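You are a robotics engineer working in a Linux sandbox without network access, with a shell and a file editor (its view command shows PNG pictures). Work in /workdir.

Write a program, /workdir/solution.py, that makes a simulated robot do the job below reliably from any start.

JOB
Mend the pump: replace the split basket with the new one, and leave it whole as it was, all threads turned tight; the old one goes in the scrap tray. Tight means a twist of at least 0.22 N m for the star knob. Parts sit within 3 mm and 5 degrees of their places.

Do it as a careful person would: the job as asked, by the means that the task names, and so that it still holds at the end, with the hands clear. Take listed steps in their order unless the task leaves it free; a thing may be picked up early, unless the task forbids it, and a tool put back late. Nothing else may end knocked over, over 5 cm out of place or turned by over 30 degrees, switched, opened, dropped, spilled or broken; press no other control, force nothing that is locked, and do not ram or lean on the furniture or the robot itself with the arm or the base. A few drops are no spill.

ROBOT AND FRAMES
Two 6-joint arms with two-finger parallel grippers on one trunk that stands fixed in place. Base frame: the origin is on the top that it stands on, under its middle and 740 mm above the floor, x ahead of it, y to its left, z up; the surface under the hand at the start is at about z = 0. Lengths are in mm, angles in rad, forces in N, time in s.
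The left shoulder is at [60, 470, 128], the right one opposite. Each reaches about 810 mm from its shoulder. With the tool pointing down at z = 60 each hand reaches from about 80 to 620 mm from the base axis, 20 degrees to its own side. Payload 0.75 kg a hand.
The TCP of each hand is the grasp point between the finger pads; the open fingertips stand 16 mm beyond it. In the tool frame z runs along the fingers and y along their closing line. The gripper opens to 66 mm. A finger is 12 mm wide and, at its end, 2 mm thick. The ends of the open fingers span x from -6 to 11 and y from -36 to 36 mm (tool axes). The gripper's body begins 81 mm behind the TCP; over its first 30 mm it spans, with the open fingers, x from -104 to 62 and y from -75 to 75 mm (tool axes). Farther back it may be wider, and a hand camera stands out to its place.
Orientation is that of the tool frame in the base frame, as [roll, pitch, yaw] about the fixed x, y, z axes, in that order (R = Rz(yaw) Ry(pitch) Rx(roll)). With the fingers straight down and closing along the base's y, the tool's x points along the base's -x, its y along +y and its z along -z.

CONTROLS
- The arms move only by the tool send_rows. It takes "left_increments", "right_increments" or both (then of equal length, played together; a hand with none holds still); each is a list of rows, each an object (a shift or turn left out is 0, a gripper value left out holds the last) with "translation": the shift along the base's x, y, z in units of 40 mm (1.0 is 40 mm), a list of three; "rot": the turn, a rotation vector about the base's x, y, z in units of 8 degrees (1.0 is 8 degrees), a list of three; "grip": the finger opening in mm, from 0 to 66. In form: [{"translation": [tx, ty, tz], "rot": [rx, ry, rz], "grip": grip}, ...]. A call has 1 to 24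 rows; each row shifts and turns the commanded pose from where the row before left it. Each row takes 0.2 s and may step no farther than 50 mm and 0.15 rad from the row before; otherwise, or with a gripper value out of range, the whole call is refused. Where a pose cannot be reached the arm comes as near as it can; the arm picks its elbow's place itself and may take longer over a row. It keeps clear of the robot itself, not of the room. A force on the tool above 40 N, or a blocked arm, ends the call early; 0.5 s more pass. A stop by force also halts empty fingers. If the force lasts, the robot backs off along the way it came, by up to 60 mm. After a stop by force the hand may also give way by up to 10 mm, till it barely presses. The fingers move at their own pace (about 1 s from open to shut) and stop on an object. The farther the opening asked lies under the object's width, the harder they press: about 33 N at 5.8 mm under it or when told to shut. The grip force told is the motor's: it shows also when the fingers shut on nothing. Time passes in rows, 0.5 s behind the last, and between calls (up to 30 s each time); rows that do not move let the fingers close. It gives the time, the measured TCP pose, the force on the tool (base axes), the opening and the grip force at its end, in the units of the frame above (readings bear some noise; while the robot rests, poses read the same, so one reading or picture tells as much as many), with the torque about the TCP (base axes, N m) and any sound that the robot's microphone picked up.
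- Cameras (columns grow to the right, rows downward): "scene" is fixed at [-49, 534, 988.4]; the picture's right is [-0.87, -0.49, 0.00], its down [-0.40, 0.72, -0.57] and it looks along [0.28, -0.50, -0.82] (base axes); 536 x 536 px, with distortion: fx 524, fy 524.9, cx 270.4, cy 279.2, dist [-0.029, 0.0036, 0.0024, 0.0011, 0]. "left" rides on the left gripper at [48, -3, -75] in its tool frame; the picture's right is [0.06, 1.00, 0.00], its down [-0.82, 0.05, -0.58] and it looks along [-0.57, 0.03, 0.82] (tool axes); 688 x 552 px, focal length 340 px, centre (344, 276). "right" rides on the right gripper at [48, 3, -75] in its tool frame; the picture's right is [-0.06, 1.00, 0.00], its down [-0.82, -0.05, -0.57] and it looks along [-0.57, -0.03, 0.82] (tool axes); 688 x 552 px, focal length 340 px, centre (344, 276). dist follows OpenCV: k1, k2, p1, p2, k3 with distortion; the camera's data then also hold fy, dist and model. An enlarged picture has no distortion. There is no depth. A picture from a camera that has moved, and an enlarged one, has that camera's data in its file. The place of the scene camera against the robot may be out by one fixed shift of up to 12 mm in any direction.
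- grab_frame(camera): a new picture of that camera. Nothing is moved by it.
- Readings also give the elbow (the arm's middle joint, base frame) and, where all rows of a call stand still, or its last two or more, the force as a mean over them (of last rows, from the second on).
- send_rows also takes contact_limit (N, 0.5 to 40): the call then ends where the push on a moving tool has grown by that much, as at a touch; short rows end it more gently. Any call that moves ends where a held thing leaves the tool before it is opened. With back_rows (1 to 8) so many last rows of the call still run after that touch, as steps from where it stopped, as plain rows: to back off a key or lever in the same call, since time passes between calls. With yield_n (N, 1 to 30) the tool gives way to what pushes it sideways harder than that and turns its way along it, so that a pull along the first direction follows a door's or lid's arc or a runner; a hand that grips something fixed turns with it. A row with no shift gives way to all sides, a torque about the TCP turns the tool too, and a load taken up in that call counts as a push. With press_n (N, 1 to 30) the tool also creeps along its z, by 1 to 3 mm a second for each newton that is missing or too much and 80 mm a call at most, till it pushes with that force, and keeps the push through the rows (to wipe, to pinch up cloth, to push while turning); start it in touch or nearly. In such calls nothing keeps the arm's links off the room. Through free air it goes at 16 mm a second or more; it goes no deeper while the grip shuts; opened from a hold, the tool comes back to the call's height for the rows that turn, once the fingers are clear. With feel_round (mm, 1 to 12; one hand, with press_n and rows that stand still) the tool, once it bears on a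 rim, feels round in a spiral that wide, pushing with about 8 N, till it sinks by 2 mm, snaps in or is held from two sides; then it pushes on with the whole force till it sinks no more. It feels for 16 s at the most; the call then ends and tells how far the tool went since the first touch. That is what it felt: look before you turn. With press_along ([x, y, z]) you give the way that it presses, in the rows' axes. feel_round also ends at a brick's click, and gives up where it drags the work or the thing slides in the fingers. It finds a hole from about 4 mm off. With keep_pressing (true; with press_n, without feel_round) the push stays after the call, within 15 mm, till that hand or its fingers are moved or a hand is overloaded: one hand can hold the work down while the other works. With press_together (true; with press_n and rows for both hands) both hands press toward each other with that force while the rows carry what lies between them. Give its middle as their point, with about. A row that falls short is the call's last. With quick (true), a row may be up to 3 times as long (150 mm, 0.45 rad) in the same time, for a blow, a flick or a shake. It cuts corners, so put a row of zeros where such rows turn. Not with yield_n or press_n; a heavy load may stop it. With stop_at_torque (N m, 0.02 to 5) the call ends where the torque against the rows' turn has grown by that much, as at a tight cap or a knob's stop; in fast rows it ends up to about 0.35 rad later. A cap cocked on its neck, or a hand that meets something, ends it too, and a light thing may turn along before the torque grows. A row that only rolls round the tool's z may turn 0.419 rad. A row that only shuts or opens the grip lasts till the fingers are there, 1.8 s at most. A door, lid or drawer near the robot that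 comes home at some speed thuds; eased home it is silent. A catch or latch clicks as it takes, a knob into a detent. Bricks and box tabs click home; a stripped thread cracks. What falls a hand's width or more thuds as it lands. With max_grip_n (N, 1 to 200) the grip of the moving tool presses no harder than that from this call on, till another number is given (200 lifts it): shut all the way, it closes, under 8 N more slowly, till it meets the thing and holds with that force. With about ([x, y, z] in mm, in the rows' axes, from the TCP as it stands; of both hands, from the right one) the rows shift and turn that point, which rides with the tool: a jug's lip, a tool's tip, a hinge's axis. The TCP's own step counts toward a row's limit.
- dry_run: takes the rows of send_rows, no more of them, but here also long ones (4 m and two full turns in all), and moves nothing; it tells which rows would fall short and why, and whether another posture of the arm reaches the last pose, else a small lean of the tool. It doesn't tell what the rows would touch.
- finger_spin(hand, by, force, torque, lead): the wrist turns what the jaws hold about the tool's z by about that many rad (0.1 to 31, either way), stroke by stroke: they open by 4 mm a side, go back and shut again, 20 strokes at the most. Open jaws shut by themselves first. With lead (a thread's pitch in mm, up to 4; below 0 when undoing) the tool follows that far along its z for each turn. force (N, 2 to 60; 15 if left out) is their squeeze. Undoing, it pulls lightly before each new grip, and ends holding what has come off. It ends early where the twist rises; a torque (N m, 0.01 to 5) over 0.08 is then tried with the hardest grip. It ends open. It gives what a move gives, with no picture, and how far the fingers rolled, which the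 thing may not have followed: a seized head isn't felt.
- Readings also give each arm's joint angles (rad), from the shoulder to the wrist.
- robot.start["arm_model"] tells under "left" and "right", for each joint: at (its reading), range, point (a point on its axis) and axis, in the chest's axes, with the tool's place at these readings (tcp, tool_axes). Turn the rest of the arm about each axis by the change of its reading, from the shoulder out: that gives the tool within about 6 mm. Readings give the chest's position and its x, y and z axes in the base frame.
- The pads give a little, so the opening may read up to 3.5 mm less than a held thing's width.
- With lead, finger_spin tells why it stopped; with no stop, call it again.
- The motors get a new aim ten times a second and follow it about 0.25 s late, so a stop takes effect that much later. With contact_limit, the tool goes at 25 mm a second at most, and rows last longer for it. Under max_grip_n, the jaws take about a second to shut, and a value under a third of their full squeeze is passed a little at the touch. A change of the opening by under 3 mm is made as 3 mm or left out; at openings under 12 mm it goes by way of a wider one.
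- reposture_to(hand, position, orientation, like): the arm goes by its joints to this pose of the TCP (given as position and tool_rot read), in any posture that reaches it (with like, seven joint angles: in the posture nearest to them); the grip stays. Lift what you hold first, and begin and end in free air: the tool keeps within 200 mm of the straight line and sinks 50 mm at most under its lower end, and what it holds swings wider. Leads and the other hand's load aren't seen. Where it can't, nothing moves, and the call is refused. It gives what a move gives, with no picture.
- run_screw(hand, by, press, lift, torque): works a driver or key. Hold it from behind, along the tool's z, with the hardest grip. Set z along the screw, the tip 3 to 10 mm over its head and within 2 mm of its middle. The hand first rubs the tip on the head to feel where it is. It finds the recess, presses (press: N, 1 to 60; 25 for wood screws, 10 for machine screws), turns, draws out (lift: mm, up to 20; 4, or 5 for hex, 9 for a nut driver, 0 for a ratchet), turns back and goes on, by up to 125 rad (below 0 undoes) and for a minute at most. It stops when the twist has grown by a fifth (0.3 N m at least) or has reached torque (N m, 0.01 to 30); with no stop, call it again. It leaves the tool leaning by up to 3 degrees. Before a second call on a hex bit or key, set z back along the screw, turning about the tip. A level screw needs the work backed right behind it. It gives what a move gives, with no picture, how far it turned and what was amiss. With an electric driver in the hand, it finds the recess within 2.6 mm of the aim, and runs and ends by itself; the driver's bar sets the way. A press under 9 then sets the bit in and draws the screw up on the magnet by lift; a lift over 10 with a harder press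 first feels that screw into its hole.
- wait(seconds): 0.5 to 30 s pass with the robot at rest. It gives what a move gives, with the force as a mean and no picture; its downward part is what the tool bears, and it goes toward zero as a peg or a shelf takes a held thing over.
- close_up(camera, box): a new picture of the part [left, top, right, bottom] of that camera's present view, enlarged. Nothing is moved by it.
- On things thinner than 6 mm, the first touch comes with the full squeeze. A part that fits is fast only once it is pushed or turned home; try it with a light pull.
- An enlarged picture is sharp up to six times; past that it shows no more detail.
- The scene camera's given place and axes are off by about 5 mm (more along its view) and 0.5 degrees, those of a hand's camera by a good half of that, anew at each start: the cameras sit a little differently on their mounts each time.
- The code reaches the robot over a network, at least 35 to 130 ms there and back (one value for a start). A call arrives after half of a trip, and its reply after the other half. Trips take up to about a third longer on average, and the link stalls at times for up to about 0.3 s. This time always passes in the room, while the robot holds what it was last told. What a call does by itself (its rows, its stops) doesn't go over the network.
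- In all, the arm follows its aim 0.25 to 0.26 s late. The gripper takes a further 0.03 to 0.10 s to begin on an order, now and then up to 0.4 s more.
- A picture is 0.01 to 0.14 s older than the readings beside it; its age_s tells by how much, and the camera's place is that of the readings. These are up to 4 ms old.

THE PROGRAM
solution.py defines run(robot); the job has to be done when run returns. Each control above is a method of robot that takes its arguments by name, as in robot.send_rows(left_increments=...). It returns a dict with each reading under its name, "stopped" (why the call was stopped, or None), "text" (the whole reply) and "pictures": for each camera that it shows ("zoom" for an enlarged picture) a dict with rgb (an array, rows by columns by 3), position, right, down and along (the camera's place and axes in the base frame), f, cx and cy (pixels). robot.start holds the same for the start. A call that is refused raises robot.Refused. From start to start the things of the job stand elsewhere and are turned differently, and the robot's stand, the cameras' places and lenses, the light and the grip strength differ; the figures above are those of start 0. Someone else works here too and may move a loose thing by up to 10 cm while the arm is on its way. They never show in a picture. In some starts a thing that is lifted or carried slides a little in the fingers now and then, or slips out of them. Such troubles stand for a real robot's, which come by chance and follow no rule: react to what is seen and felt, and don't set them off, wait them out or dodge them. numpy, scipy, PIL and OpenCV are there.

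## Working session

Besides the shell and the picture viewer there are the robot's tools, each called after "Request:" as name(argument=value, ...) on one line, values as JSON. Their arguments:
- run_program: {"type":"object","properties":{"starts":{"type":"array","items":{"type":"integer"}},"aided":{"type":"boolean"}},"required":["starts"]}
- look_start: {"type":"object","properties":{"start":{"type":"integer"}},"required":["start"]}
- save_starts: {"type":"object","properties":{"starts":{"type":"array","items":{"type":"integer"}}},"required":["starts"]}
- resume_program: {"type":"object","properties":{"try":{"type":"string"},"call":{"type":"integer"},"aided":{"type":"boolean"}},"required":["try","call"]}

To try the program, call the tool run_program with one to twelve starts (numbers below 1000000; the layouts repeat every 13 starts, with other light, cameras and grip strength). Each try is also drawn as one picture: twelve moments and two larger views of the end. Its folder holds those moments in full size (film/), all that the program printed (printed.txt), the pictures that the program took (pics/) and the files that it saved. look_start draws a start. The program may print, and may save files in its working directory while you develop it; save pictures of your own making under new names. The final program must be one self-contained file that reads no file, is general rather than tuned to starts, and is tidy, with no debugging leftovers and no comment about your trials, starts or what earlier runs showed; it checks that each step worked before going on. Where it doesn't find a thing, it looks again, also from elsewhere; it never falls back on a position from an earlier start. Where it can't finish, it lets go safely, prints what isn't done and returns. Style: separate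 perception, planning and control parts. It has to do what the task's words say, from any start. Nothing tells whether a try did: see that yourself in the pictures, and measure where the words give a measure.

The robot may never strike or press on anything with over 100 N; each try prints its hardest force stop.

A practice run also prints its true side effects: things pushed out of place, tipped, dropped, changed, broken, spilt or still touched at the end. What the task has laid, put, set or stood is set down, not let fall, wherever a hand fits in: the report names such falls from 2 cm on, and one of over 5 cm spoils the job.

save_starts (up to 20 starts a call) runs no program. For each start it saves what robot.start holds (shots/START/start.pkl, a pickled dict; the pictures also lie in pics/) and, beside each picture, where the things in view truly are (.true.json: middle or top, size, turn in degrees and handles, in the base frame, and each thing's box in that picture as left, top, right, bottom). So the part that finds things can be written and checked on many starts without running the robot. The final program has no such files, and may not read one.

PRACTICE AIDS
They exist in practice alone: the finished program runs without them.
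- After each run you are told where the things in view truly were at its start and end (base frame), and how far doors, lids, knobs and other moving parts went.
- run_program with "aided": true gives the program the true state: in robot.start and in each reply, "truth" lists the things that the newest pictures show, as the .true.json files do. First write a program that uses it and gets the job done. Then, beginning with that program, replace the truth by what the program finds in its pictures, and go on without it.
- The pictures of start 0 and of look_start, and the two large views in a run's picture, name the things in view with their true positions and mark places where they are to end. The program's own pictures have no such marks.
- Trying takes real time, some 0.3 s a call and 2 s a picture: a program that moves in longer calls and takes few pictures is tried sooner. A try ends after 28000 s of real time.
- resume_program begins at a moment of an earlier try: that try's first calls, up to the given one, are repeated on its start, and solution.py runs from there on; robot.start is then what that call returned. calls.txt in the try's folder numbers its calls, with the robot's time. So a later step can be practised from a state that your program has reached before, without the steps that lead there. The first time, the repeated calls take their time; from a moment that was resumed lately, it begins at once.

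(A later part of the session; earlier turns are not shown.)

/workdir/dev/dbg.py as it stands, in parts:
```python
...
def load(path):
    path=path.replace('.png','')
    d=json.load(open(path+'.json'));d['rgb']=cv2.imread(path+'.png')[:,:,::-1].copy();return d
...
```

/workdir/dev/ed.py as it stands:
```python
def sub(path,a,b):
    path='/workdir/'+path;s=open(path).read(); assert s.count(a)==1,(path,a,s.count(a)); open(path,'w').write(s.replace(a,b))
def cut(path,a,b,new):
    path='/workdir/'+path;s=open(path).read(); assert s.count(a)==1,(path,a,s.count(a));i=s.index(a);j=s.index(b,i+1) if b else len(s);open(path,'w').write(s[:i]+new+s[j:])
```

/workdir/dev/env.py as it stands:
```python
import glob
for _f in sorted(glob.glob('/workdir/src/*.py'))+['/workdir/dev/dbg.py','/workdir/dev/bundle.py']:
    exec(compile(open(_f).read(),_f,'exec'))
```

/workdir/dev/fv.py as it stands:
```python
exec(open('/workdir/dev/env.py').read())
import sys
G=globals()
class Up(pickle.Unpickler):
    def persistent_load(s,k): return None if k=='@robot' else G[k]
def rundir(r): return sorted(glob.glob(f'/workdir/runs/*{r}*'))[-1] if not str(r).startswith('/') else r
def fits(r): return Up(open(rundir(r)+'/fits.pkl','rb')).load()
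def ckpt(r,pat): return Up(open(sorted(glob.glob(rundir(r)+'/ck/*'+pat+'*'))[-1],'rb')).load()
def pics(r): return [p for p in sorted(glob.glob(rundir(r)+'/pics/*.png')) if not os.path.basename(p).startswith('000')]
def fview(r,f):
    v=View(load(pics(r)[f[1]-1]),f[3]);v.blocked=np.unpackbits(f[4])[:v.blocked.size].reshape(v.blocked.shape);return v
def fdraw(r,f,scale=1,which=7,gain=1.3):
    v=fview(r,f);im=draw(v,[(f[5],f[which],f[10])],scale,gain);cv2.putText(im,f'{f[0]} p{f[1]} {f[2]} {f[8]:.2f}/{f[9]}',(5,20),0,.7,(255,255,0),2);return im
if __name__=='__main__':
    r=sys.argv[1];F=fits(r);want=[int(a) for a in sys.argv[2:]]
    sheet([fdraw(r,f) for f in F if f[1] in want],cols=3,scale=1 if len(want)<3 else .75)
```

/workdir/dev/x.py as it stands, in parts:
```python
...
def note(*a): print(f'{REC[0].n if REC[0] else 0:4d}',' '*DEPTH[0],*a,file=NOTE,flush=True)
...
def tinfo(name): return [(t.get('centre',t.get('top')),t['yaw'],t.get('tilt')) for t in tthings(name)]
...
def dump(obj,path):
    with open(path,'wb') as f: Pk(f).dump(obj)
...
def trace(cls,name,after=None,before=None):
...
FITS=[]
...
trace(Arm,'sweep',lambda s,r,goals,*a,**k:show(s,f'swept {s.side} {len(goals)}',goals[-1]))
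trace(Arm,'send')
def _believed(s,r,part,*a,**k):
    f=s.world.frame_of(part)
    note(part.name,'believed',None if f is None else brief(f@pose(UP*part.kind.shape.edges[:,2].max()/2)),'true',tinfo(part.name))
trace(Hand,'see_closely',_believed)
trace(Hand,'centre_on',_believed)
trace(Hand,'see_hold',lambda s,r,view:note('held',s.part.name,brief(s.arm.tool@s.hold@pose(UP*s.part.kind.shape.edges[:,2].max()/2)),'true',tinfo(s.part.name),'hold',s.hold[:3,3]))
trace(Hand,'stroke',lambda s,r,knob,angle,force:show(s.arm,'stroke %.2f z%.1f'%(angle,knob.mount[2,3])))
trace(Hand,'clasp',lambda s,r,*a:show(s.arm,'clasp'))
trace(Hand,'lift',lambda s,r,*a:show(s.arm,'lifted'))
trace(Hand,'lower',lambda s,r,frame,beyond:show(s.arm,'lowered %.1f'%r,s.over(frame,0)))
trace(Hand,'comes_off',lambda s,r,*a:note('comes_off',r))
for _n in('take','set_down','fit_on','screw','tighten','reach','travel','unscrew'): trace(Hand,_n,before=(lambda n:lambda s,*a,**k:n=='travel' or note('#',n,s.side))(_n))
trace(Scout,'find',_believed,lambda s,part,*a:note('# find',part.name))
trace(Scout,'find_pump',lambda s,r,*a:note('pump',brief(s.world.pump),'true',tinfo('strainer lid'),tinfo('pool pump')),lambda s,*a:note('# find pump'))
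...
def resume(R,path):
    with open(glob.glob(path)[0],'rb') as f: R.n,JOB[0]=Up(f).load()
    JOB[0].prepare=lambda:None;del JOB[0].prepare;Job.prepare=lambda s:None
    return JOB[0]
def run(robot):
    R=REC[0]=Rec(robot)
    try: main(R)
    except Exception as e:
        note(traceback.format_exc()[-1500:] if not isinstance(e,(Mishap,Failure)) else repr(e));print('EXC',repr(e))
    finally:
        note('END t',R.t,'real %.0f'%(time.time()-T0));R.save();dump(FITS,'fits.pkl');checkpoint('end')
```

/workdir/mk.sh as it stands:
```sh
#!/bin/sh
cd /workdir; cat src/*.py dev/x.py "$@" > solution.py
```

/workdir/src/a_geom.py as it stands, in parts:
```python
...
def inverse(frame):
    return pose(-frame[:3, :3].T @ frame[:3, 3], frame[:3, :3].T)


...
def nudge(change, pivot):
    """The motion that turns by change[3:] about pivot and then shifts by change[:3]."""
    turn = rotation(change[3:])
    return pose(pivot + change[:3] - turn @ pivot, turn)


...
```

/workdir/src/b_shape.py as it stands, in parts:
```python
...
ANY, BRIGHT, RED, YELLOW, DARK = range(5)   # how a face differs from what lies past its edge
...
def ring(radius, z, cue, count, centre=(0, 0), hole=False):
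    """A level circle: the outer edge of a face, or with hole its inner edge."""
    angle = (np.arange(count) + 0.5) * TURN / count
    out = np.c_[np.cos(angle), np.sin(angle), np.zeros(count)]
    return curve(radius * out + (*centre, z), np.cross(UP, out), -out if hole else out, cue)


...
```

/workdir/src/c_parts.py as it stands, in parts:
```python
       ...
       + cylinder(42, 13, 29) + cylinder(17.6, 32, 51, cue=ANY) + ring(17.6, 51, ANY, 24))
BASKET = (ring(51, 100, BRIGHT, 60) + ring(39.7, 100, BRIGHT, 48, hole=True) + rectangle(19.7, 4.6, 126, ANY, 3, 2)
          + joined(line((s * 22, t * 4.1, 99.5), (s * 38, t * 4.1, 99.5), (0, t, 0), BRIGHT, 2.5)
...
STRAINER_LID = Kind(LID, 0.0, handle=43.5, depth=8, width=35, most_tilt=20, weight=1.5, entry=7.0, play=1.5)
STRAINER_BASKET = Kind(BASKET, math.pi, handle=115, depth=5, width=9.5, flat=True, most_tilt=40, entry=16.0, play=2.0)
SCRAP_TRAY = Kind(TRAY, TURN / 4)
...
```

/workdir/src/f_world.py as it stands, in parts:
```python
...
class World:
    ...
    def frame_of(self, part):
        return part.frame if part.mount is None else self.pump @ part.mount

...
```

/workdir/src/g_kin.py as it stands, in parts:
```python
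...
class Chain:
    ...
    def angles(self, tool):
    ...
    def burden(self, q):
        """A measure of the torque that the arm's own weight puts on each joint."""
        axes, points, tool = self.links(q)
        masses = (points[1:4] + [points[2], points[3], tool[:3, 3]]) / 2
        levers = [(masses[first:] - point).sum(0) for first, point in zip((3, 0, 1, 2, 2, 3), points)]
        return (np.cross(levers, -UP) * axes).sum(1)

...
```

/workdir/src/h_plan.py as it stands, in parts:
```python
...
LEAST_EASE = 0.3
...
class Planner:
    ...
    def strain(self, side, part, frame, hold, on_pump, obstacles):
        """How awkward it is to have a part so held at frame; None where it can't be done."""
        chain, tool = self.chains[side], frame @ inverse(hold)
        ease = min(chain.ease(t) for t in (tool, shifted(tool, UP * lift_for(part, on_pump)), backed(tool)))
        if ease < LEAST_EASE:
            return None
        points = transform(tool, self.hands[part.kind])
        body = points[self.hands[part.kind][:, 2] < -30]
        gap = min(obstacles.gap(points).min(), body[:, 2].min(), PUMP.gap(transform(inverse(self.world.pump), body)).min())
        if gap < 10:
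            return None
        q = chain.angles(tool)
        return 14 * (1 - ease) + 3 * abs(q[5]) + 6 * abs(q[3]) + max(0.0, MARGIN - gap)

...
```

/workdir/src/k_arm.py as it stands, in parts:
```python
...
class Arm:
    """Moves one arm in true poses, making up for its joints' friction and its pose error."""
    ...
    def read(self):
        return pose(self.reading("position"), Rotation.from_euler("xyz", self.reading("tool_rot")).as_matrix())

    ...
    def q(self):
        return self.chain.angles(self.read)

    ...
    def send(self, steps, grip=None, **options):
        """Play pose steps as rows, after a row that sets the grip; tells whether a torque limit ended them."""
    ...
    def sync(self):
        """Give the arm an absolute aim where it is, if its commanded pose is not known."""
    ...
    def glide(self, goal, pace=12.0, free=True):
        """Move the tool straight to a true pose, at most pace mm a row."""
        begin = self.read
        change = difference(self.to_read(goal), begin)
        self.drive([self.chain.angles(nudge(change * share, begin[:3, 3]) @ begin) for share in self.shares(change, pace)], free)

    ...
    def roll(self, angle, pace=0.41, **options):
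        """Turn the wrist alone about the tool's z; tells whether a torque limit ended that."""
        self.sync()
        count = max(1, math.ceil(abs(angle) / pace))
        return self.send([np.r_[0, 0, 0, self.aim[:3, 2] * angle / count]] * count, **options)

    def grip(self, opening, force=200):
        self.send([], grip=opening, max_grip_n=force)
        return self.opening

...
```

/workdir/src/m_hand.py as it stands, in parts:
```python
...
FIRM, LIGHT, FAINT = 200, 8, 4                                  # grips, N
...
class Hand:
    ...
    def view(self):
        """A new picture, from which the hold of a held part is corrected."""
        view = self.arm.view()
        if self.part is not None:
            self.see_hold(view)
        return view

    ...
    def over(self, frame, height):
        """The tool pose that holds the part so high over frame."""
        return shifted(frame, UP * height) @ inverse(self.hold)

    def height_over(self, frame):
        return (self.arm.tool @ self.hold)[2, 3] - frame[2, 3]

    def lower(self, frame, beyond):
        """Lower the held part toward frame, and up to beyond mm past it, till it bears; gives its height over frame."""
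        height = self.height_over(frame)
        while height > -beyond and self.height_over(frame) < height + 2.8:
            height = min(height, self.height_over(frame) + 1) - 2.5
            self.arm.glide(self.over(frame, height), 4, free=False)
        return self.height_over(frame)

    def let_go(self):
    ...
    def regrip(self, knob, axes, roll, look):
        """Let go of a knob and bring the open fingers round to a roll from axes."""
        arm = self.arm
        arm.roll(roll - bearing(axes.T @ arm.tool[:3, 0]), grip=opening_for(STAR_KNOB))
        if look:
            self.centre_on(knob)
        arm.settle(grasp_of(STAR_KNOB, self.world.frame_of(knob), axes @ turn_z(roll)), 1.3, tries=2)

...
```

```bash
cd /workdir && grep -v "settled\|swept\|  ->" runs/014_start1/notes.txt | sed -n '12,400p' | cut -c1-200
```

```text
  19  # find scrap tray
  23    match right (25.0, 6.0) 0.99/72 [-1.9 -8.3  3.2 -0.3 -0.2  0.6] pic 10
  23  scrap tray believed [414.3 -11.6  17.5  29.9   0. ] true [([420.0, -12.0, 4.0], 120.0, None), ([420.0, -12.0, 18.0], 120.0, 0)]
  32  ===== star knob table t 64.1 real 62
  32    plan left tilt 0 cost 0 None
  32    # find pump
  34      match left (1.5, 0.5) 0.86/393 [-1.  -0.3 -0.2 -0.   0.2  0.4] pic 15
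  34    pump [177.7  98.6   0.  -92.1   0. ] true [([183.0, 100.0, 184.0], -92.0, 0)] [([179.0, 27.0, 117.0], -92.0, 0)]
  34    plan left tilt 0 cost 0 None
  34    # take left
  34     # reach left
  37        match left (1.5, 0.5) 0.90/215 [ 0.1  0.1 -1.8 -0.1  0.1 -0.2] pic 16
  37       fit part 0.87/87 [ 0.1 -0.1 -0.3 -0.   0.   0.1] pic 16
  37      star knob believed [261.7  95.5 236.1 -92.1   0. ] true [([99.0, 103.0, 237.0], -92.0, 0), ([266.0, 96.0, 237.0], -92.0, 0)]
  41     # unscrew left
  44      stroke -5.20 z223.7 p [261.5  94.5 249.3]  F [0.2, 1.3, 0.4] tw -0.06 w 38.8 18.0
  47      stroke -5.20 z224.8 p [261.6  94.9 250.2]  F [0.8, -2.9, -5.6] tw -0.02 w 39.1 7.5
  49       fit part 0.69/85 [ 0.3  0.2  0.5 -0.   0.  -1.9] pic 17
  49      star knob believed [262.   95.7 238.2 141.9   0. ] true [([99.0, 103.0, 237.0], -92.0, 0), ([266.0, 96.0, 239.0], 141.0, 0)]
  51      stroke -5.20 z225.8 p [261.9  96.1 252. ]  F [-1.9, 1.3, 1.6] tw -0.04 w 38.8 5.9
  55      stroke -5.20 z226.8 p [261.5  95.6 252.7]  F [0.6, -1.7, 0.8] tw -0.02 w 38.4 6.3
  57       fit part 0.74/87 [-0.3  0.1  0.2  0.   0.  -3.7] pic 18
  57      star knob believed [261.7  95.8 240.3  14.1   0. ] true [([99.0, 103.0, 237.0], -92.0, 0), ([266.0, 96.0, 241.0], 14.0, 0)]
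  59      stroke -5.20 z227.9 p [261.6  95.5 255.1]  F [2.3, -4.0, 4.4] tw -0.05 w 38.0 8.0
  62      stroke -5.20 z228.9 p [261.8  96.2 255.6]  F [-0.9, -0.1, 1.3] tw -0.06 w 38.4 7.0
  64       fit part 0.74/86 [ 0.1 -0.2  0.6  0.   0.  -0.9] pic 19
  64      star knob believed [ 261.8   95.6  242.4 -110.9    0. ] true [([99.0, 103.0, 237.0], -92.0, 0), ([266.0, 96.0, 244.0], -111.0, 0)]
  66      stroke -5.20 z229.9 p [261.6  95.1 255.5]  F [0.7, -0.5, -0.5] tw 0.01 w 38.4 7.0
  69      stroke -5.20 z230.5 p [261.5  95.3 256.4]  F [0.2, -1.9, -0.3] tw -0.01 w 38.8 7.4
  71       fit part 0.72/87 [-0.1  0.2  0.1  0.  -0.  -0.6] pic 20
  71      star knob believed [261.7  95.8 243.9 124.4   0. ] true [([99.0, 103.0, 237.0], -92.0, 0), ([266.0, 96.0, 245.0], 124.0, 0)]
  73      stroke -2.60 z230.5 p [261.7  96.2 257.7]  F [0.0, 1.2, -0.3] tw -0.05 w 39.1 6.9
  74       clasp p [261.6  96.4 259.6]  F [-0.9, 2.5, -1.6] tw -0.01 w 39.5 3.3
  76        fit part 0.83/66 [ 0.4 -0.6 -0.  -0.1 -0.1 -0.6] pic 21
  76       held star knob [262.7  94.5 251.4 -87.3   0. ] true [([99.0, 103.0, 237.0], -92.0, 0), ([267.0, 95.0, 253.0], -88.0, 0)] hold [-1.2  0.1 27.2]
  77      comes_off True
  81     lifted p [262.5  95.2 289.6]  F [-0.3, -0.3, -0.2] tw 0.01 w 38.4 24.7
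  82      fit part 0.88/64 [ 0.1 -0.2 -0.2 -0.3 -0.1 -0. ] pic 22
  82     held star knob [263.2  94.1 275.6 -87.4   0.7] true [([99.0, 103.0, 237.0], -92.0, 0), ([267.0, 95.0, 277.0], -88.0, 1)] hold [-1.4  0.  27.4]
  82    # set_down left
  84      fit part 0.79/63 [ 0.   0.1  0.4  0.  -0.5 -0.3] pic 23
  84     held star knob [478.4 339.7  54.  -42.1   0.5] true [([99.0, 103.0, 237.0], -92.0, 0), ([483.0, 340.0, 54.0], -43.0, 1)] hold [-1.4  0.1 27.1]
  90     lowered 1.0 p [480.3 340.   28.1] [ 1.1 -0.2  1.  -0.1 -0.2 -0.1] F [-2.2, 0.3, 4.3] tw -0.01 w 38.4 24.6
  94       match left (4.0, 2.0) 0.90/88 [-0.1  0.   2.   0.  -0.2  0.1] pic 24
  94     star knob believed [481.2 339.8  13.4 -42.    0. ] true [([99.0, 103.0, 237.0], -92.0, 0), ([486.0, 340.0, 15.0], -42.0, 0)]
  94  ===== star knob table t 200.5 real 224
  94    plan left tilt 0 cost 0 None
  94    # find pump
  96      match left (1.5, 0.5) 0.90/342 [-0.5 -0.8 -0.  -0.1  0.1 -0. ] pic 25
  96    pump [177.6  98.4   0.  -92.2   0. ] true [([183.0, 100.0, 184.0], -92.0, 0)] [([179.0, 27.0, 117.0], -92.0, 0)]
  96    plan left tilt 0 cost 0 None
  96    # take left
  96     # reach left
  99        match left (1.5, 0.5) 0.86/265 [-0.9  0.7 -0.8 -0.1  0.2  0.1] pic 26
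  99       fit part 0.79/85 [ 0.   0.1  0.3 -0.   0.   0.2] pic 26
  99      star knob believed [ 93.6 102.1 236.8 -91.9   0. ] true [([99.0, 103.0, 237.0], -92.0, 0), ([486.0, 340.0, 15.0], -42.0, 0)]
 100     # unscrew left
 102      stroke -5.20 z224.4 p [ 93.9 102.9 249.7]  F [-0.5, -3.3, 6.9] tw -0.08 w 38.4 16.3
 105      stroke -5.20 z225.4 p [ 93.9 102.9 250.7]  F [0.8, 0.9, 0.7] tw -0.05 w 38.4 7.1
 107       fit part 0.78/83 [-0.1  0.3 -0.9 -0.  -0.  -3. ] pic 27
 107      star knob believed [ 93.5 102.4 238.8 140.9   0. ] true [([99.0, 103.0, 239.0], 140.0, 0), ([486.0, 340.0, 15.0], -42.0, 0)]
 109      stroke -5.20 z226.4 p [ 93.7 102.5 251.7]  F [-0.8, -1.9, 2.2] tw -0.06 w 38.0 7.1
 112      stroke -5.20 z227.5 p [ 93.3 101.7 251.8]  F [0.3, -4.2, 0.7] tw -0.05 w 38.4 6.8
 114       fit part 0.80/83 [-0.1 -0.1 -1.   0.  -0.  -1.9] pic 28
 114      star knob believed [ 93.4 102.3 240.9  14.9   0. ] true [([99.0, 103.0, 241.0], 15.0, 0), ([486.0, 340.0, 15.0], -42.0, 0)]
 116      stroke -5.20 z228.5 p [ 93.7 102.2 253.8]  F [0.0, -5.7, 4.9] tw -0.01 w 38.8 7.3
 119      stroke -5.20 z229.5 p [ 93.6 102.5 254.6]  F [1.3, -2.7, 6.0] tw -0.04 w 39.1 7.0
 121       fit part 0.80/83 [ 0.1 -0.1 -1.   0.  -0.  -0.7] pic 29
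 121      star knob believed [  93.5  102.2  243.  -109.9    0. ] true [([99.0, 103.0, 244.0], -111.0, 0), ([486.0, 340.0, 15.0], -42.0, 0)]
 123      stroke -5.20 z230.5 p [ 93.8 102.6 257.1]  F [0.5, -4.1, 4.8] tw -0.06 w 39.1 6.8
 126      stroke -5.20 z230.5 p [ 93.6 102.2 256.5]  F [0.9, -3.6, 1.2] tw -0.03 w 39.1 6.9
 128       fit part 0.81/83 [ 0.3  0.4 -0.7  0.  -0.  -2.2] pic 30
 128      star knob believed [ 93.8 102.6 243.9 123.7   0. ] true [([99.0, 104.0, 245.0], 123.0, 0), ([486.0, 340.0, 15.0], -42.0, 0)]
 130      stroke -2.60 z230.5 p [ 93.8 102.5 256.7]  F [0.3, -4.3, 1.0] tw 0.01 w 39.1 5.0
 131       clasp p [ 93.8 102.5 256.8]  F [0.3, -3.8, -1.3] tw 0.02 w 39.1 5.2
 133        fit part 0.97/64 [ 0.5 -0.6  0.4 -2.3 -0.8  0.5] pic 31
 133       held star knob [ 93.3 102.6 251.5 -86.9   2. ] true [([98.0, 104.0, 252.0], -87.0, 2), ([486.0, 340.0, 15.0], -42.0, 0)] hold [-0.4  0.6 25.8]
 134      comes_off True
 138     lifted p [ 92.5 102.5 286.6]  F [0.4, -0.3, -1.2] tw -0.00 w 38.8 26.0
 139      fit part 0.90/63 [ 0.1 -0.3 -0.5 -0.3 -0.6 -0.1] pic 32
 139     held star knob [ 92.7 102.4 273.8 -87.4   2.4] true [([97.0, 104.0, 275.0], -88.0, 2), ([486.0, 340.0, 15.0], -42.0, 0)] hold [-0.8  0.7 26.3]
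 139    # set_down left
 141      fit part 0.93/61 [-0.1 -0.2 -0.1 -0.5 -0.1  0. ] pic 33
 141     held star knob [478.5 180.8  54.5 -36.    0.4] true [([483.0, 181.0, 55.0], -36.0, 1), ([486.0, 340.0, 15.0], -42.0, 0)] hold [-0.9  0.5 26.4]
 148     lowered 0.3 p [481.1 179.9  26.8] [ 0.6  0.1  0.3 -0.1 -0.2 -0.1] F [-3.8, 2.3, -0.2] tw 0.02 w 38.8 25.3
 152       match left (4.0, 2.0) 0.91/82 [ 0.  -0.   1.3 -0.1 -0.1  0.3] pic 34
 152     star knob believed [480.8 180.1  13.4 -35.8   0. ] true [([485.0, 180.0, 15.0], -36.0, 0), ([486.0, 340.0, 15.0], -42.0, 0)]
 152  ===== clamp bar table t 330.3 real 381
 152    plan left tilt 0 cost 4 None
 152    # find pump
 154      match left (1.5, 0.5) 0.96/288 [ 0.7 -0.6 -0.1 -0.1 -0.  -0. ] pic 35
 154    pump [178.   98.6   0.  -92.2   0. ] true [([183.0, 100.0, 184.0], -92.0, 0)] [([179.0, 27.0, 117.0], -92.0, 0)]
 154    plan left tilt 0 cost 4 None
 154    # take left
 154     # reach left
 157        match left (1.5, 0.5) 0.97/246 [-0.2 -0.8 -0.5 -0.2  0.  -0. ] pic 36
 157       fit part 1.00/66 [ 0.2  0.  -0.1 -0.  -0.   0. ] pic 36
 157      clamp bar believed [178.1  98.6 215.9  -2.2   0. ] true [([183.0, 100.0, 216.0], -2.0, 0)]
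 160     clasp p [179.7  98.7 230.5]  F [0.3, 1.4, -0.2] tw -0.00 w 25.5 27.4
 165     lifted p [179.9  97.7 267.6]  F [1.4, -3.4, 0.9] tw -0.02 w 25.5 26.7
 166      fit part 0.97/71 [ 1.   0.  -0.5 -0.1 -0.1  0.1] pic 37
 166     held clamp bar [179.1  97.7 252.7  -2.2   0.4] true [([182.0, 99.0, 253.0], -2.0, 0)] hold [ 0.8  0.1 21.9]
 166    # set_down left
 168      fit part 0.97/70 [ 0.4  0.1 -0.1 -0.   0.2 -0. ] pic 38
 168     held clamp bar [420.3 439.1  45.2  -4.6   0.7] true [([423.0, 439.0, 47.0], -5.0, 1)] hold [ 0.3  0.2 22. ]
 176     lowered -1.5 p [422.3 439.8  20.5] [ 2.1  0.  -1.5 -0.1 -0.7 -0.2] F [-0.9, -0.6, 2.4] tw 0.02 w 25.5 27.1
 180       match left (4.0, 2.0) 1.00/78 [-1.   0.1 -1.  -0.   0.1 -0.1] pic 39
 180     clamp bar believed [421.5 440.1   7.   -4.9   0. ] true [([425.0, 440.0, 7.0], -5.0, 0)]
 180  ===== strainer lid table t 375.2 real 421
 180    plan left tilt 0 cost 2 None
 180    # find pump
 182      match left (1.5, 0.5) 0.95/329 [-0.4 -0.8 -0.4 -0.   0.1 -0.1] pic 40
 182    pump [177.8  98.1   0.  -92.2   0. ] true [([183.0, 100.0, 184.0], -92.0, 0)] [([179.0, 27.0, 117.0], -92.0, 0)]
 182    plan left tilt 0 cost 2 None
 182    # take left
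 182     # reach left
 185        match left (1.5, 0.5) 0.92/144 [0.1 0.6 0.1 0.  0.1 0.2] pic 41
 185       fit part 0.91/118 [-0.   0.   0.  -0.   0.1  0. ] pic 41
 185      strainer lid believed [178.1  98.6 183.5 -92.1   0.1] true [([183.0, 100.0, 184.0], -92.0, 0)]
 189     clasp p [180.   97.3 209.4]  F [-0.8, 0.2, -0.1] tw 0.01 w 35.0 26.9
 194     lifted p [180.   98.2 297.1]  F [0.0, -0.9, -0.5] tw 0.00 w 35.0 27.2
 195      fit part 0.94/84 [ 0.3 -0.1 -0.4 -0.   0.1  0. ] pic 42
 195     held strainer lid [178.5  99.9 270.9 -91.9   0.4] true [([183.0, 101.0, 271.0], -92.0, 0)] hold [ 2.4  0.1 51.7]
 195    # set_down left
 197      fit part 0.99/84 [ 0.  0. -0. -0.  0.  0.] pic 43
 197     held strainer lid [360.4 259.3  65.3 -84.5   0.2] true [([364.0, 260.0, 66.0], -85.0, 0)] hold [ 2.4  0.1 51.7]
 205     lowered -0.7 p [363.4 258.3  51. ] [ 1.8 -0.3 -0.7 -0.2 -0.4 -0.1] F [-1.8, 3.0, 0.4] tw -0.04 w 35.0 27.2
 209       match left (4.0, 2.0) 0.89/118 [-0.2 -0.4 -0.1 -0.1  0.1  0. ] pic 44
 209     strainer lid believed [362.1 259.3  25.5 -84.5   0. ] true [([366.0, 260.0, 26.0], -85.0, 0)]
 209  ===== split basket tray t 421.7 real 465
 209    plan left tilt 25 cost 20 None
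 209    # find scrap tray
 212      match right (12.0, 5.0) 0.96/78 [-0.2 -0.6  0.4 -0.2 -0.3 -0. ] pic 45
 212    scrap tray believed [413.9 -12.2  17.5  30.    0. ] true [([420.0, -12.0, 4.0], 120.0, None), ([420.0, -12.0, 18.0], 120.0, 0)]
 212    # find pump
 215      match left (1.5, 0.5) 0.89/405 [-0.6  0.2 -0.5 -0.   0.1 -0.1] pic 46
 215    pump [177.8  98.8   0.  -92.2   0. ] true [([366.0, 260.0, 26.0], -85.0, 0)] [([179.0, 27.0, 117.0], -92.0, 0)]
 215    plan left tilt 25 cost 20 None
 215    # take left
 215     # reach left
 218        match left (1.5, 0.5) 0.91/254 [ 0.2 -1.5 -0.3 -0.4  0.1  0.1] pic 47
 218       fit part 0.92/110 [ 0.  -0.2 -0.5 -0.1  0.  -0. ] pic 47
 218      split basket believed [178.   98.7 115.5 -92.2   0.1] true [([183.0, 100.0, 117.0], -92.0, 0)]
 221     clasp p [178.7  98.5 172.8]  F [0.7, -0.8, 0.2] tw -0.03 w 8.0 27.1
 226     lifted p [177.3  98.2 312.3]  F [1.2, -0.6, -1.8] tw 0.01 w 8.0 27.1
 227      fit part 0.47/85 [ 0.4 -0.3  0.2 -0.2 -0.3  0. ] pic 48
 227     held split basket [177.2  98.3 255.  -92.3   0.1] true [([182.0, 99.0, 256.0], -92.0, 0)] hold [ 51.   -0.  108.9]
 227    # set_down left
 229      fit part 0.52/85 [ 2.2 -2.1 -0.3 -0.9 -1.1  0. ] pic 49
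 229     held split basket [413.4 -12.3 130.1 -54.    1.6] true [([417.0, -10.0, 132.0], -54.0, 0)] hold [ 48.4   0.5 110.4]
 232     lowered 8.5 p [412.9 -13.4 133. ] [-1.3 -1.1  8.5  0.1  0.1  0.1] F [-3.6, 4.8, -2.4] tw -0.01 w 8.0 27.2
 236       match left (4.0, 2.0) 0.77/132 [-4.6  7.8 -1.  -0.  -0.   1.7] pic 50
 236     split basket believed [408.1  -6.5  67.  -52.3   0. ] true [([413.0, -5.0, 68.0], -52.0, 0)]
 236  ===== new basket seat t 473.7 real 512
 236    plan right tilt 35 cost 56 None
 236    # find pump
 239      match right (1.5, 0.5) 0.88/221 [ 1.  -1.3 -0.4 -0.5 -0.5 -0.1] pic 51
 239    pump [177.6  98.9   0.  -92.1   0. ] true [([366.0, 260.0, 26.0], -85.0, 0)] [([179.0, 27.0, 117.0], -92.0, 0)]
 239    # find new basket
 241      match right (12.0, 5.0) 0.97/158 [ 1.6 -0.9  0.3 -0.1 -0.1  0.1] pic 52
 241    new basket believed [ 365.3 -332.7   63.    66.7    0. ] true [([367.0, -331.0, 64.0], -114.0, 0)]
 241    plan right tilt 35 cost 56 None
 241    # take right
 241     # reach right
 245        match right (4.0, 2.0) 0.85/138 [ 1.   0.7  2.  -1.1 -0.5  0.2] pic 53
 245      new basket believed [ 364.7 -331.2   63.    66.7    0. ] true [([367.0, -331.0, 64.0], -114.0, 0)]
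 249     clasp p [ 364.7 -330.2  118.5]  F [2.2, 3.0, -0.2] tw 0.01 w 8.0 27.4
 254     lifted p [ 363.4 -332.2  176. ]  F [-2.3, -0.6, -1.7] tw -0.04 w 8.0 26.9
 255      fit part 0.66/95 [-0.2 -0.5 -0.2 -0.1  0.2 -0.2] pic 54
 255     held new basket [ 363.1 -333.7  120.3   66.3    0.3] true [([366.0, -333.0, 121.0], -114.0, 0)] hold [67.6 -0.1 97.6]
 255    !! Mishap carry the new basket sits badly in the fingers
 255   !! Failure bring the new basket sits badly in the fingers
 255  Failure('the new basket sits badly in the fingers')
 255  END t 513.3 real 541
```

```bash
cd /workdir && python - <<'E'
import pickle,numpy as np
L=pickle.load(open('/workdir/runs/014_start1/log.pkl','rb'))
for a,b,side in((84,91,'left'),(141,149,'left'),(168,177,'left'),(197,206,'left'),(229,236,'left')):
    print([(r[side+'_position'][2],r[side+'_force'][2]) for n,name,k,r in L if a<n<=b and side+'_position' in r])
E
python dev/fv.py 014_ 48 49 54 47 50 53
```

```text
[(36.0, -0.9), (33.7, -0.9), (31.8, -1.0), (28.4, -0.9), (27.2, 2.7), (27.1, 4.3), (27.4, -1.2)]
[(37.9, -0.7), (36.8, 0.5), (35.1, -1.7), (31.6, 0.2), (28.1, -0.5), (27.6, -0.9), (26.3, -0.2), (26.6, -0.5)]
[(35.2, -2.3), (32.8, -2.0), (30.9, -1.9), (28.1, -1.7), (24.7, -2.7), (23.5, -2.4), (21.9, -2.9), (21.8, 2.4), (22.0, -2.0)]
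[(64.3, -2.0), (61.9, -1.3), (60.0, -3.4), (58.4, -2.5), (55.5, -1.5), (53.8, -1.7), (52.1, -1.5), (51.7, 0.4), (52.6, -3.0)]
[(137.8, -3.3), (136.5, -2.4), (135.7, -2.4), (139.2, -2.0), (140.3, -1.7), (165.7, -2.5)]
```

View /tmp/a.png

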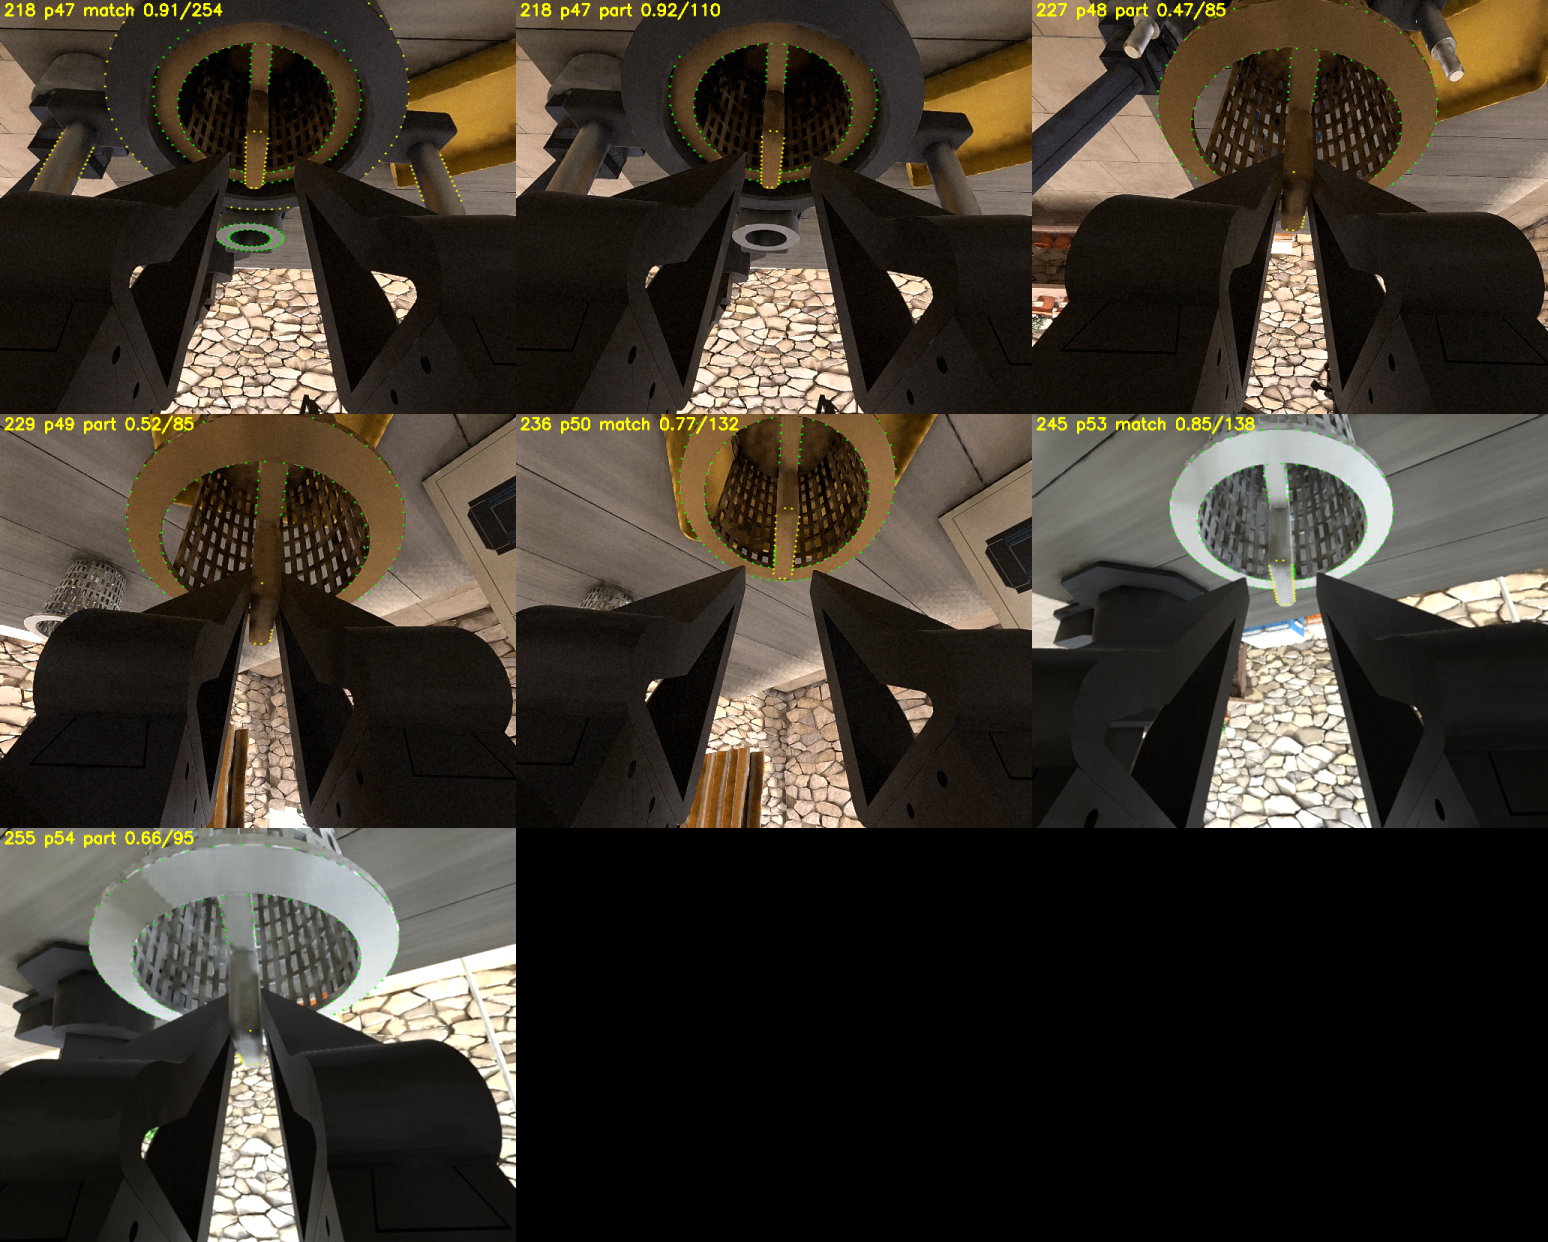

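```bash
cd /workdir && python - <<'E'
exec(open('/workdir/dev/ed.py').read())
sub('src/c_parts.py','BASKET = (ring(51, 100, BRIGHT, 60) +','BASKET = (ring(51, 100, ANY, 60) +')
sub('src/c_parts.py','width=9.5','width=8.5')
sub('src/m_hand.py','''        height = self.height_over(frame)
        while height > -beyond and self.height_over(frame) < height + 2.8:
            height = min(height, self.height_over(frame) + 1) - 2.5
            self.arm.glide(self.over(frame, height), 4, free=False)
        return self.height_over(frame)
''','''        height = aim = self.height_over(frame)
        while aim > -beyond and height - aim < 2.8 + np.clip(height - 1, 0, 3):
            aim = min(aim, height + 1) - 2.5
            self.arm.glide(self.over(frame, aim), 4, free=False)
            height = self.height_over(frame)
        return height
''')
sub('src/h_plan.py','''        if ease < LEAST_EASE:
            return None
        points''','''        if ease < (0 if held else LEAST_EASE):
            return None
        points''')
sub('src/h_plan.py','''        chain, tool = self.chains[side], frame @ inverse(hold)
''','''        chain, tool, held = self.chains[side], frame @ inverse(hold), self.world.frame_of(part) is None
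''')
sub('src/h_plan.py','''        if gap < 10:''','''        if gap < (4 if held else 10):''')
sub('src/h_plan.py','''so held at frame; None where it can't be done."""''','''so held at frame; None where it can't be done, with less to spare once it is held."""''')
sub('dev/x.py',"trace(Arm,'send')","""trace(Arm,'send')
DRIVES=[]
_drive=Arm.drive
def drive(s,postures,free=True):
    s.sync();q0=s.q;a0=s.chain.angles(s.aim);st=s.friction.state.copy();aims=[];send=s.send
    def spy(steps,*a,**k):
        p=s.aim
        for x in steps: p=nudge(x,p[:3,3])@p;aims.append(s.chain.angles(p))
        return send(steps,*a,**k)
    s.send=spy
    try: _drive(s,postures,free)
    finally:
        del s.send;DRIVES.append(dict(n=REC[0].n,side=s.side,q0=q0,a0=a0,due=postures[-1],aims=np.array(aims),q=s.q,free=free,load=s.load,state=st,burden=s.chain.burden(s.q)))
Arm.drive=drive""")
sub('dev/x.py',"dump(FITS,'fits.pkl');","dump(FITS,'fits.pkl');dump(DRIVES,'drives.pkl');")
E
ls runs/014_start1/ck; cat > dev/t1.py <<'E'
def tighten(self,knob,axes,swing):
    arm=self.arm
    self.regrip(knob,axes,-min(swing,.5),True);arm.grip(0,FIRM)
    for i in range(40):
        arm.roll(.025);note('tighten',i,'tw %.2f'%arm.twist,'q6 %.3f aim %.3f'%(arm.q[5],arm.chain.angles(arm.aim)[5]),arm.opening)
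        if arm.twist>(.45 if knob is self.world.knobs[0] else 1.5):break
    arm.grip(55);self.view();note(tinfo('star knob'))
Hand.tighten=tighten
def main(R): resume(R,'/workdir/runs/014_start1/ck/0236*').run()
E
./mk.sh dev/t1.py
```

```text
0032_star_knob_table.pkl
0094_star_knob_table.pkl
0152_clamp_bar_table.pkl
0180_strainer_lid_table.pkl
0209_split_basket_tray.pkl
0236_new_basket_seat.pkl
0255_end.pkl
```

Request:
resume_program(try="014_start1", call=236, aided=true)

```text
start 1: the program ran to its end; ended at 684 s after 122 calls; force stops 0; side effects: pump knob is still touched; picture: runs/015_start1/film.png
truly, at the start (base frame, mm): pool pump middle [179.0, 27.0, 117.0], turned -92.0 degrees; new basket middle [367.0, -331.0, 64.0], turned -114.0 degrees; strainer lid middle [183.0, 100.0, 184.0], turned -92.0 degrees; clamp bar middle [183.0, 100.0, 216.0], turned -2.0 degrees; star knob middle [99.0, 103.0, 237.0], turned -92.0 degrees; star knob middle [266.0, 96.0, 237.0], turned -92.0 degrees; split basket middle [183.0, 100.0, 117.0], turned -92.0 degrees; scrap tray top [420.0, -12.0, 4.0], turned 120.0 degrees
truly, at the end (base frame, mm): pool pump middle [179.0, 27.0, 117.0], turned -92.0 degrees; new basket middle [183.0, 101.0, 117.0], turned 88.0 degrees; strainer lid middle [182.0, 99.0, 184.0], turned -93.0 degrees; clamp bar middle [182.0, 100.0, 216.0], turned -2.0 degrees; star knob middle [485.0, 180.0, 15.0], turned -36.0 degrees; star knob middle [485.0, 340.0, 21.0], turned -42.0 degrees; split basket middle [413.0, -5.0, 68.0], turned -52.0 degrees; scrap tray top [420.0, -12.0, 4.0], turned 120.0 degrees; leaflet middle [665.0, 242.0, 133.0], turned -90.0 degrees; scrap tray middle [420.0, -12.0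, 18.0], turned 120.0 degrees
truly, parts that move: garden sliding door slides from 0 (shut) to 1250 (open) mm: 1250 at the start, 1250 to 1250 on the way, 1250 at the end
EXC Failure('the star knob is caught')
```

```bash
cd /workdir && grep -v "swept\|  ->" runs/015_start1/notes.txt | cut -c1-190
```

```text
 236  ===== new basket seat t 473.8 real 451
 236    plan right tilt 35 cost 56 None
 236    # find pump
 239      match right (1.5, 0.5) 0.91/223 [ 1.  -1.4 -0.6 -0.5 -0.5 -0. ] pic 1
 239    pump [177.6  98.9   0.  -92.1   0. ] true [([366.0, 260.0, 26.0], -85.0, 0)] [([179.0, 27.0, 117.0], -92.0, 0)]
 239    # find new basket
 241      match right (12.0, 5.0) 0.96/158 [ 1.8 -0.9  0.2 -0.2 -0.2  0.1] pic 2
 241    new basket believed [ 365.1 -332.6   63.    66.7    0. ] true [([367.0, -331.0, 64.0], -114.0, 0)]
 241    plan right tilt 35 cost 56 None
 241    # take right
 241     # reach right
 245        match right (4.0, 2.0) 0.88/139 [ 1.3  0.3  1.7 -1.1 -0.5  0.1] pic 3
 245      new basket believed [ 364.7 -331.3   63.    66.7    0. ] true [([367.0, -331.0, 64.0], -114.0, 0)]
 245      settled p [ 372.3 -312.9  149.7] [-0.7 -0.8  0.5  1.3  0.2  0.3] F [0.1, -0.3, 0.6] tw -0.01 w 25.8 0.0
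 246      settled p [ 365.1 -331.   118.5] [ 0.1 -0.5 -2.  -0.2  0.6 -0.3] F [2.0, 0.5, -1.0] tw 0.04 w 25.8 0.0
 247     clasp p [ 365.1 -330.6  118.2]  F [3.8, 2.4, 1.3] tw -0.01 w 8.0 27.1
 252     lifted p [ 365.3 -329.4  175.3]  F [1.7, 2.7, -1.5] tw 0.00 w 8.0 26.7
 253      fit part 0.82/98 [-1.2 -1.1  0.7 -0.3  0.5 -0.6] pic 4
 253     held new basket [ 364.5 -331.1  120.4   66.6    1. ] true [([367.0, -331.0, 121.0], -114.0, 1)] hold [66.8  0.3 97.1]
 253    # fit_on right
 256      fit part 0.84/100 [ 0.  -0.2 -0.  -0.1  0.  -0.1] pic 5
 256     held new basket [177.5  95.8 261.2 -92.2   0.4] true [([183.0, 96.0, 264.0], 88.0, 0)] hold [66.9  0.3 97. ]
 256      match right (1.5, 0.5) 0.91/75 [-0.2  0.1 -1.2 -0.1 -0.1 -0. ] pic 5
 257     settled p [178.3  99.4 313.7] [ 0.9  1.2 -3.4 -0.2 -0.3 -0.1] F [0.7, 5.4, 3.0] tw -0.00 w 8.0 26.9
 259      fit part 0.82/96 [ 2.1  0.2  0.2  0.1 -1.1 -0.5] pic 6
 259     held new basket [179.3  98.4 130.2 -92.6   1.1] true [([185.0, 99.0, 131.0], 87.0, 1)] hold [66.6 -1.8 97.1]
 259      match right (1.5, 0.5) 0.94/50 [ 0.3  0.4  0.5  0.2 -0.3 -0. ] pic 6
 261     settled p [178.   98.4 187.5] [ 0.6  0.2 -2.2 -0.2  0.1 -0.3] F [-0.4, 0.3, -1.0] tw 0.01 w 8.0 27.0
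 269     lowered -0.7 p [177.5  99.  170. ] [ 0.1  0.9 -0.7  0.4 -0.1  0.3] F [-0.5, -0.8, -0.9] tw -0.03 w 8.0 27.5
 274      match right (1.5, 0.5) 0.86/196 [ 1.4 -0.3 -0.  -0.1 -0.2 -0. ] pic 7
 274     fit part 0.89/138 [ 0.3  2.5 -1.1  0.6  0.1  0.9] pic 7
 274    seated True [-2.6  0.2 53.   0.9  0. ]
 274    new basket believed [178.  101.5 116.  -91.1   0. ] true [([183.0, 101.0, 117.0], 88.0, 0)]
 274  ===== strainer lid seat t 549.2 real 532
 274    plan left tilt 0 cost 2 None
 274    # find pump
 277      match left (1.5, 0.5) 0.86/392 [ 0.8 -0.7 -0.1 -0.1  0.  -0.1] pic 8
 277    pump [178.3  98.6   0.  -92.    0. ] true [([366.0, 260.0, 26.0], -85.0, 0)] [([179.0, 27.0, 117.0], -92.0, 0)]
 277    # find strainer lid
 279      match left (12.0, 5.0) 0.91/160 [ 0.8 -0.4  0.6 -0.  -0.1  0. ] pic 9
 279    strainer lid believed [362.9 258.9  25.5 -84.5   0. ] true [([366.0, 260.0, 26.0], -85.0, 0)]
 279    plan left tilt 0 cost 2 None
 279    # take left
 279     # reach left
 282        match left (4.0, 2.0) 0.92/117 [-0.3  0.  -0.1 -0.   0.1  0. ] pic 10
 282      strainer lid believed [362.7 259.   25.5 -84.5   0. ] true [([366.0, 260.0, 26.0], -85.0, 0)]
 282      settled p [366.5 258.4  84.7] [ 1.8  0.9 -1.8  0.1 -0.   0. ] F [0.7, -1.3, 0.9] tw -0.01 w 52.1 0.1
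 285      settled p [364.7 258.2  50.8] [ 0.   0.7 -0.7  0.2  0.2 -0.1] F [-1.1, 1.0, -1.3] tw 0.01 w 52.1 0.1
 286     clasp p [364.7 258.2  50.9]  F [0.7, 0.1, 0.5] tw 0.02 w 35.0 26.8
 291     lifted p [366.4 259.3  89.3]  F [-0.1, 0.1, -2.8] tw 0.00 w 35.0 26.7
 292      fit part 0.98/84 [-0.2  0.3 -0.5  0.1  0.1 -0. ] pic 11
 292     held strainer lid [364.4 260.9  63.5 -84.3   0.3] true [([368.0, 262.0, 64.0], -85.0, 0)] hold [ 2.2  0.2 51.3]
 292    # fit_on left
 294      fit part 0.90/84 [-0.  -0.   0.1 -0.4 -0.2  0. ] pic 12
 294     held strainer lid [178.8  99.1 271.5 -91.9   0.3] true [([184.0, 100.0, 272.0], -93.0, 0)] hold [ 2.2  0.1 51.2]
 294      match left (1.5, 0.5) 0.00/0 [0. 0. 0. 0. 0. 0.] pic 12
 294     settled p [180.6  97.1 297.3] [ 0.5  0.6  0.  -0.3 -0.   0.1] F [0.5, -2.5, 0.7] tw 0.01 w 35.0 27.3
 296      fit part 0.90/84 [ 0.   0.  -0.1  0.   0.   0. ] pic 13
 296     held strainer lid [178.6  99.5 194.  -92.    0.2] true [([183.0, 101.0, 194.0], -93.0, 0)] hold [ 2.3  0.2 51.3]
 296      match left (1.5, 0.5) 0.00/0 [0. 0. 0. 0. 0. 0.] pic 13
 296     settled p [180.4  97.5 219.9] [ 0.3  1.   0.6 -0.2  0.   0.1] F [-1.0, -0.1, -2.2] tw 0.01 w 35.0 26.8
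 302     lowered -0.4 p [179.6  95.7 208.9] [-0.5 -0.8 -0.4 -0.4 -0.1 -0. ] F [1.0, -3.7, 9.7] tw 0.04 w 35.0 27.5
 307      match left (1.5, 0.5) 0.96/170 [-0.7 -0.8  0.1 -0.1 -0.  -0.2] pic 14
 307     fit part 0.95/158 [-0.1 -0.9  0.1 -0.2 -0.1  0. ] pic 14
 307    seated True [  0.9  -0.1 158.    0.    0. ]
 307    strainer lid believed [177.6  97.4 183.5 -92.2   0. ] true [([182.0, 99.0, 184.0], -93.0, 0)]
 307  ===== clamp bar seat t 606.2 real 592
 307    plan left tilt 0 cost 4 None
 307    # find pump
 309      match left (1.5, 0.5) 0.93/335 [ 0.3  0.6 -0.1  0.   0.   0.1] pic 15
 309    pump [178.   98.8   0.  -92.1   0. ] true [([182.0, 99.0, 184.0], -93.0, 0)] [([179.0, 27.0, 117.0], -92.0, 0)]
 309    # find clamp bar
 311      match left (12.0, 5.0) 1.00/105 [ 0.9 -0.4  0.2  0.  -0.  -0.1] pic 16
 311    clamp bar believed [422.4 439.8   7.   -5.    0. ] true [([425.0, 440.0, 7.0], -5.0, 0)]
 311    plan left tilt 0 cost 4 None
 311    # take left
 311     # reach left
 314        match left (4.0, 2.0) 1.00/79 [-0.1 -0.2 -0.6 -0.   0.  -0. ] pic 17
 314      clamp bar believed [421.9 439.6   7.   -5.1   0. ] true [([425.0, 440.0, 7.0], -5.0, 0)]
 314      settled p [425.5 439.9  56.1] [1.1 0.5 1.6 0.  0.2 0.1] F [-2.2, 0.2, -0.7] tw 0.02 w 42.9 0.0
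 315      settled p [424.3 439.6  19.2] [-0.1  0.2 -0.3  0.1  0.3  0.1] F [1.1, 0.4, -0.9] tw 0.02 w 42.9 0.1
 316     clasp p [424.5 439.9  19.4]  F [-2.3, 0.1, 0.6] tw -0.04 w 25.5 26.4
 321     lifted p [425.6 439.7  57.5]  F [2.6, -0.9, -2.0] tw -0.02 w 25.5 26.5
 322      fit part 0.99/69 [ 2.1 -0.  -1.4 -0.   0.1  0.1] pic 18
 322     held clamp bar [425.4 439.8  44.   -5.1   0.4] true [([426.0, 440.0, 45.0], -5.0, 0)] hold [ 0.1  0.2 20.6]
 322    # fit_on left
 324      fit part 1.00/69 [-0.4 -0.1  0.2  0.1 -0.1  0.1] pic 19
 324     held clamp bar [176.8  99.8 252.8  -2.2   0. ] true [([179.0, 101.0, 254.0], -2.0, 0)] hold [ 0.5  0.  20.4]
 324      match left (1.5, 0.5) 0.98/120 [ 0.2 -0.3  0.2 -0.1 -0.  -0.2] pic 19
 324     settled p [177.3  99.6 266. ] [-1.3  0.9 -0.   0.1  0.   0.1] F [-0.4, -1.7, -0.7] tw 0.07 w 25.5 27.3
 326      fit part 0.99/69 [-0.1 -0.  -0.1  0.  -0.1  0. ] pic 20
 326     held clamp bar [179.1  99.3 245.6  -2.    0.1] true [([182.0, 100.0, 247.0], -2.0, 0)] hold [ 0.6  0.  20.5]
 326      match left (1.5, 0.5) 0.98/120 [-0.1  0.  -0.1 -0.   0.   0.1] pic 20
 327     settled p [178.7  98.3 256.7] [-0.1 -0.6 -0.3 -0.2  0.4 -0.2] F [-0.6, 2.3, -4.7] tw 0.01 w 25.5 26.7
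 337     lowered -1.2 p [179.3  99.4 228.3] [ 0.5  0.5 -1.2 -0.4 -0.2  0.1] F [1.8, -1.1, 7.0] tw -0.05 w 25.5 26.7
 342      match left (1.5, 0.5) 0.58/342 [-0.3 -0.1  0.  -0.   0.   0. ] pic 21
 342     fit part 1.00/88 [-1.2  0.5 -0.3  0.8 -0.5  0.1] pic 21
 342    seated True [ -0.4  -1.2 209.   90.1   0. ]
 342    clamp bar believed [176.7  99.4 216.   -2.1   0. ] true [([182.0, 100.0, 216.0], -2.0, 0)]
 342  ===== star knob seat t 659.2 real 654
 342    plan left tilt 0 cost 0 None
 342    # find pump
 344      match left (1.5, 0.5) 0.92/270 [-0.1 -0.2  0.1  0.   0.  -0.1] pic 22
 344    pump [177.9  98.7   0.  -92.3   0. ] true [([182.0, 99.0, 184.0], -93.0, 0)] [([179.0, 27.0, 117.0], -92.0, 0)]
 344    # find star knob
 346      match left (12.0, 5.0) 0.78/88 [ 1.  -1.1  0.5 -0.  -0.   0.1] pic 23
 346    star knob believed [482.3 338.7  13.4 -41.9   0. ] true [([485.0, 180.0, 15.0], -36.0, 0), ([486.0, 340.0, 15.0], -42.0, 0)]
 346    plan left tilt 0 cost 0 None
 346    # take left
 346     # reach left
 349        match left (4.0, 2.0) 0.88/88 [-0.3  0.7  0.4 -0.  -0.  -0.2] pic 24
 349      star knob believed [482.1 339.2  13.4 -42.    0. ] true [([485.0, 180.0, 15.0], -36.0, 0), ([486.0, 340.0, 15.0], -42.0, 0)]
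 350      settled p [483.5 338.3  61.6] [ 1.4 -0.9  0.6  0.3 -0.1 -0. ] F [0.7, 0.4, -0.2] tw 0.00 w 55.5 0.0
 354      settled p [482.9 338.8  26.6] [ 0.8 -0.5  0.6 -0.1 -0.4  0.1] F [1.0, -0.4, -0.7] tw 0.01 w 55.5 0.1
 355     clasp p [482.8 338.6  26.6]  F [0.9, 0.8, 0.3] tw -0.04 w 38.4 26.9
 358      !! Mishap lift the star knob is caught
 358   !! Failure bring the star knob is caught
 358  Failure('the star knob is caught')
 358  END t 683.6 real 675
```

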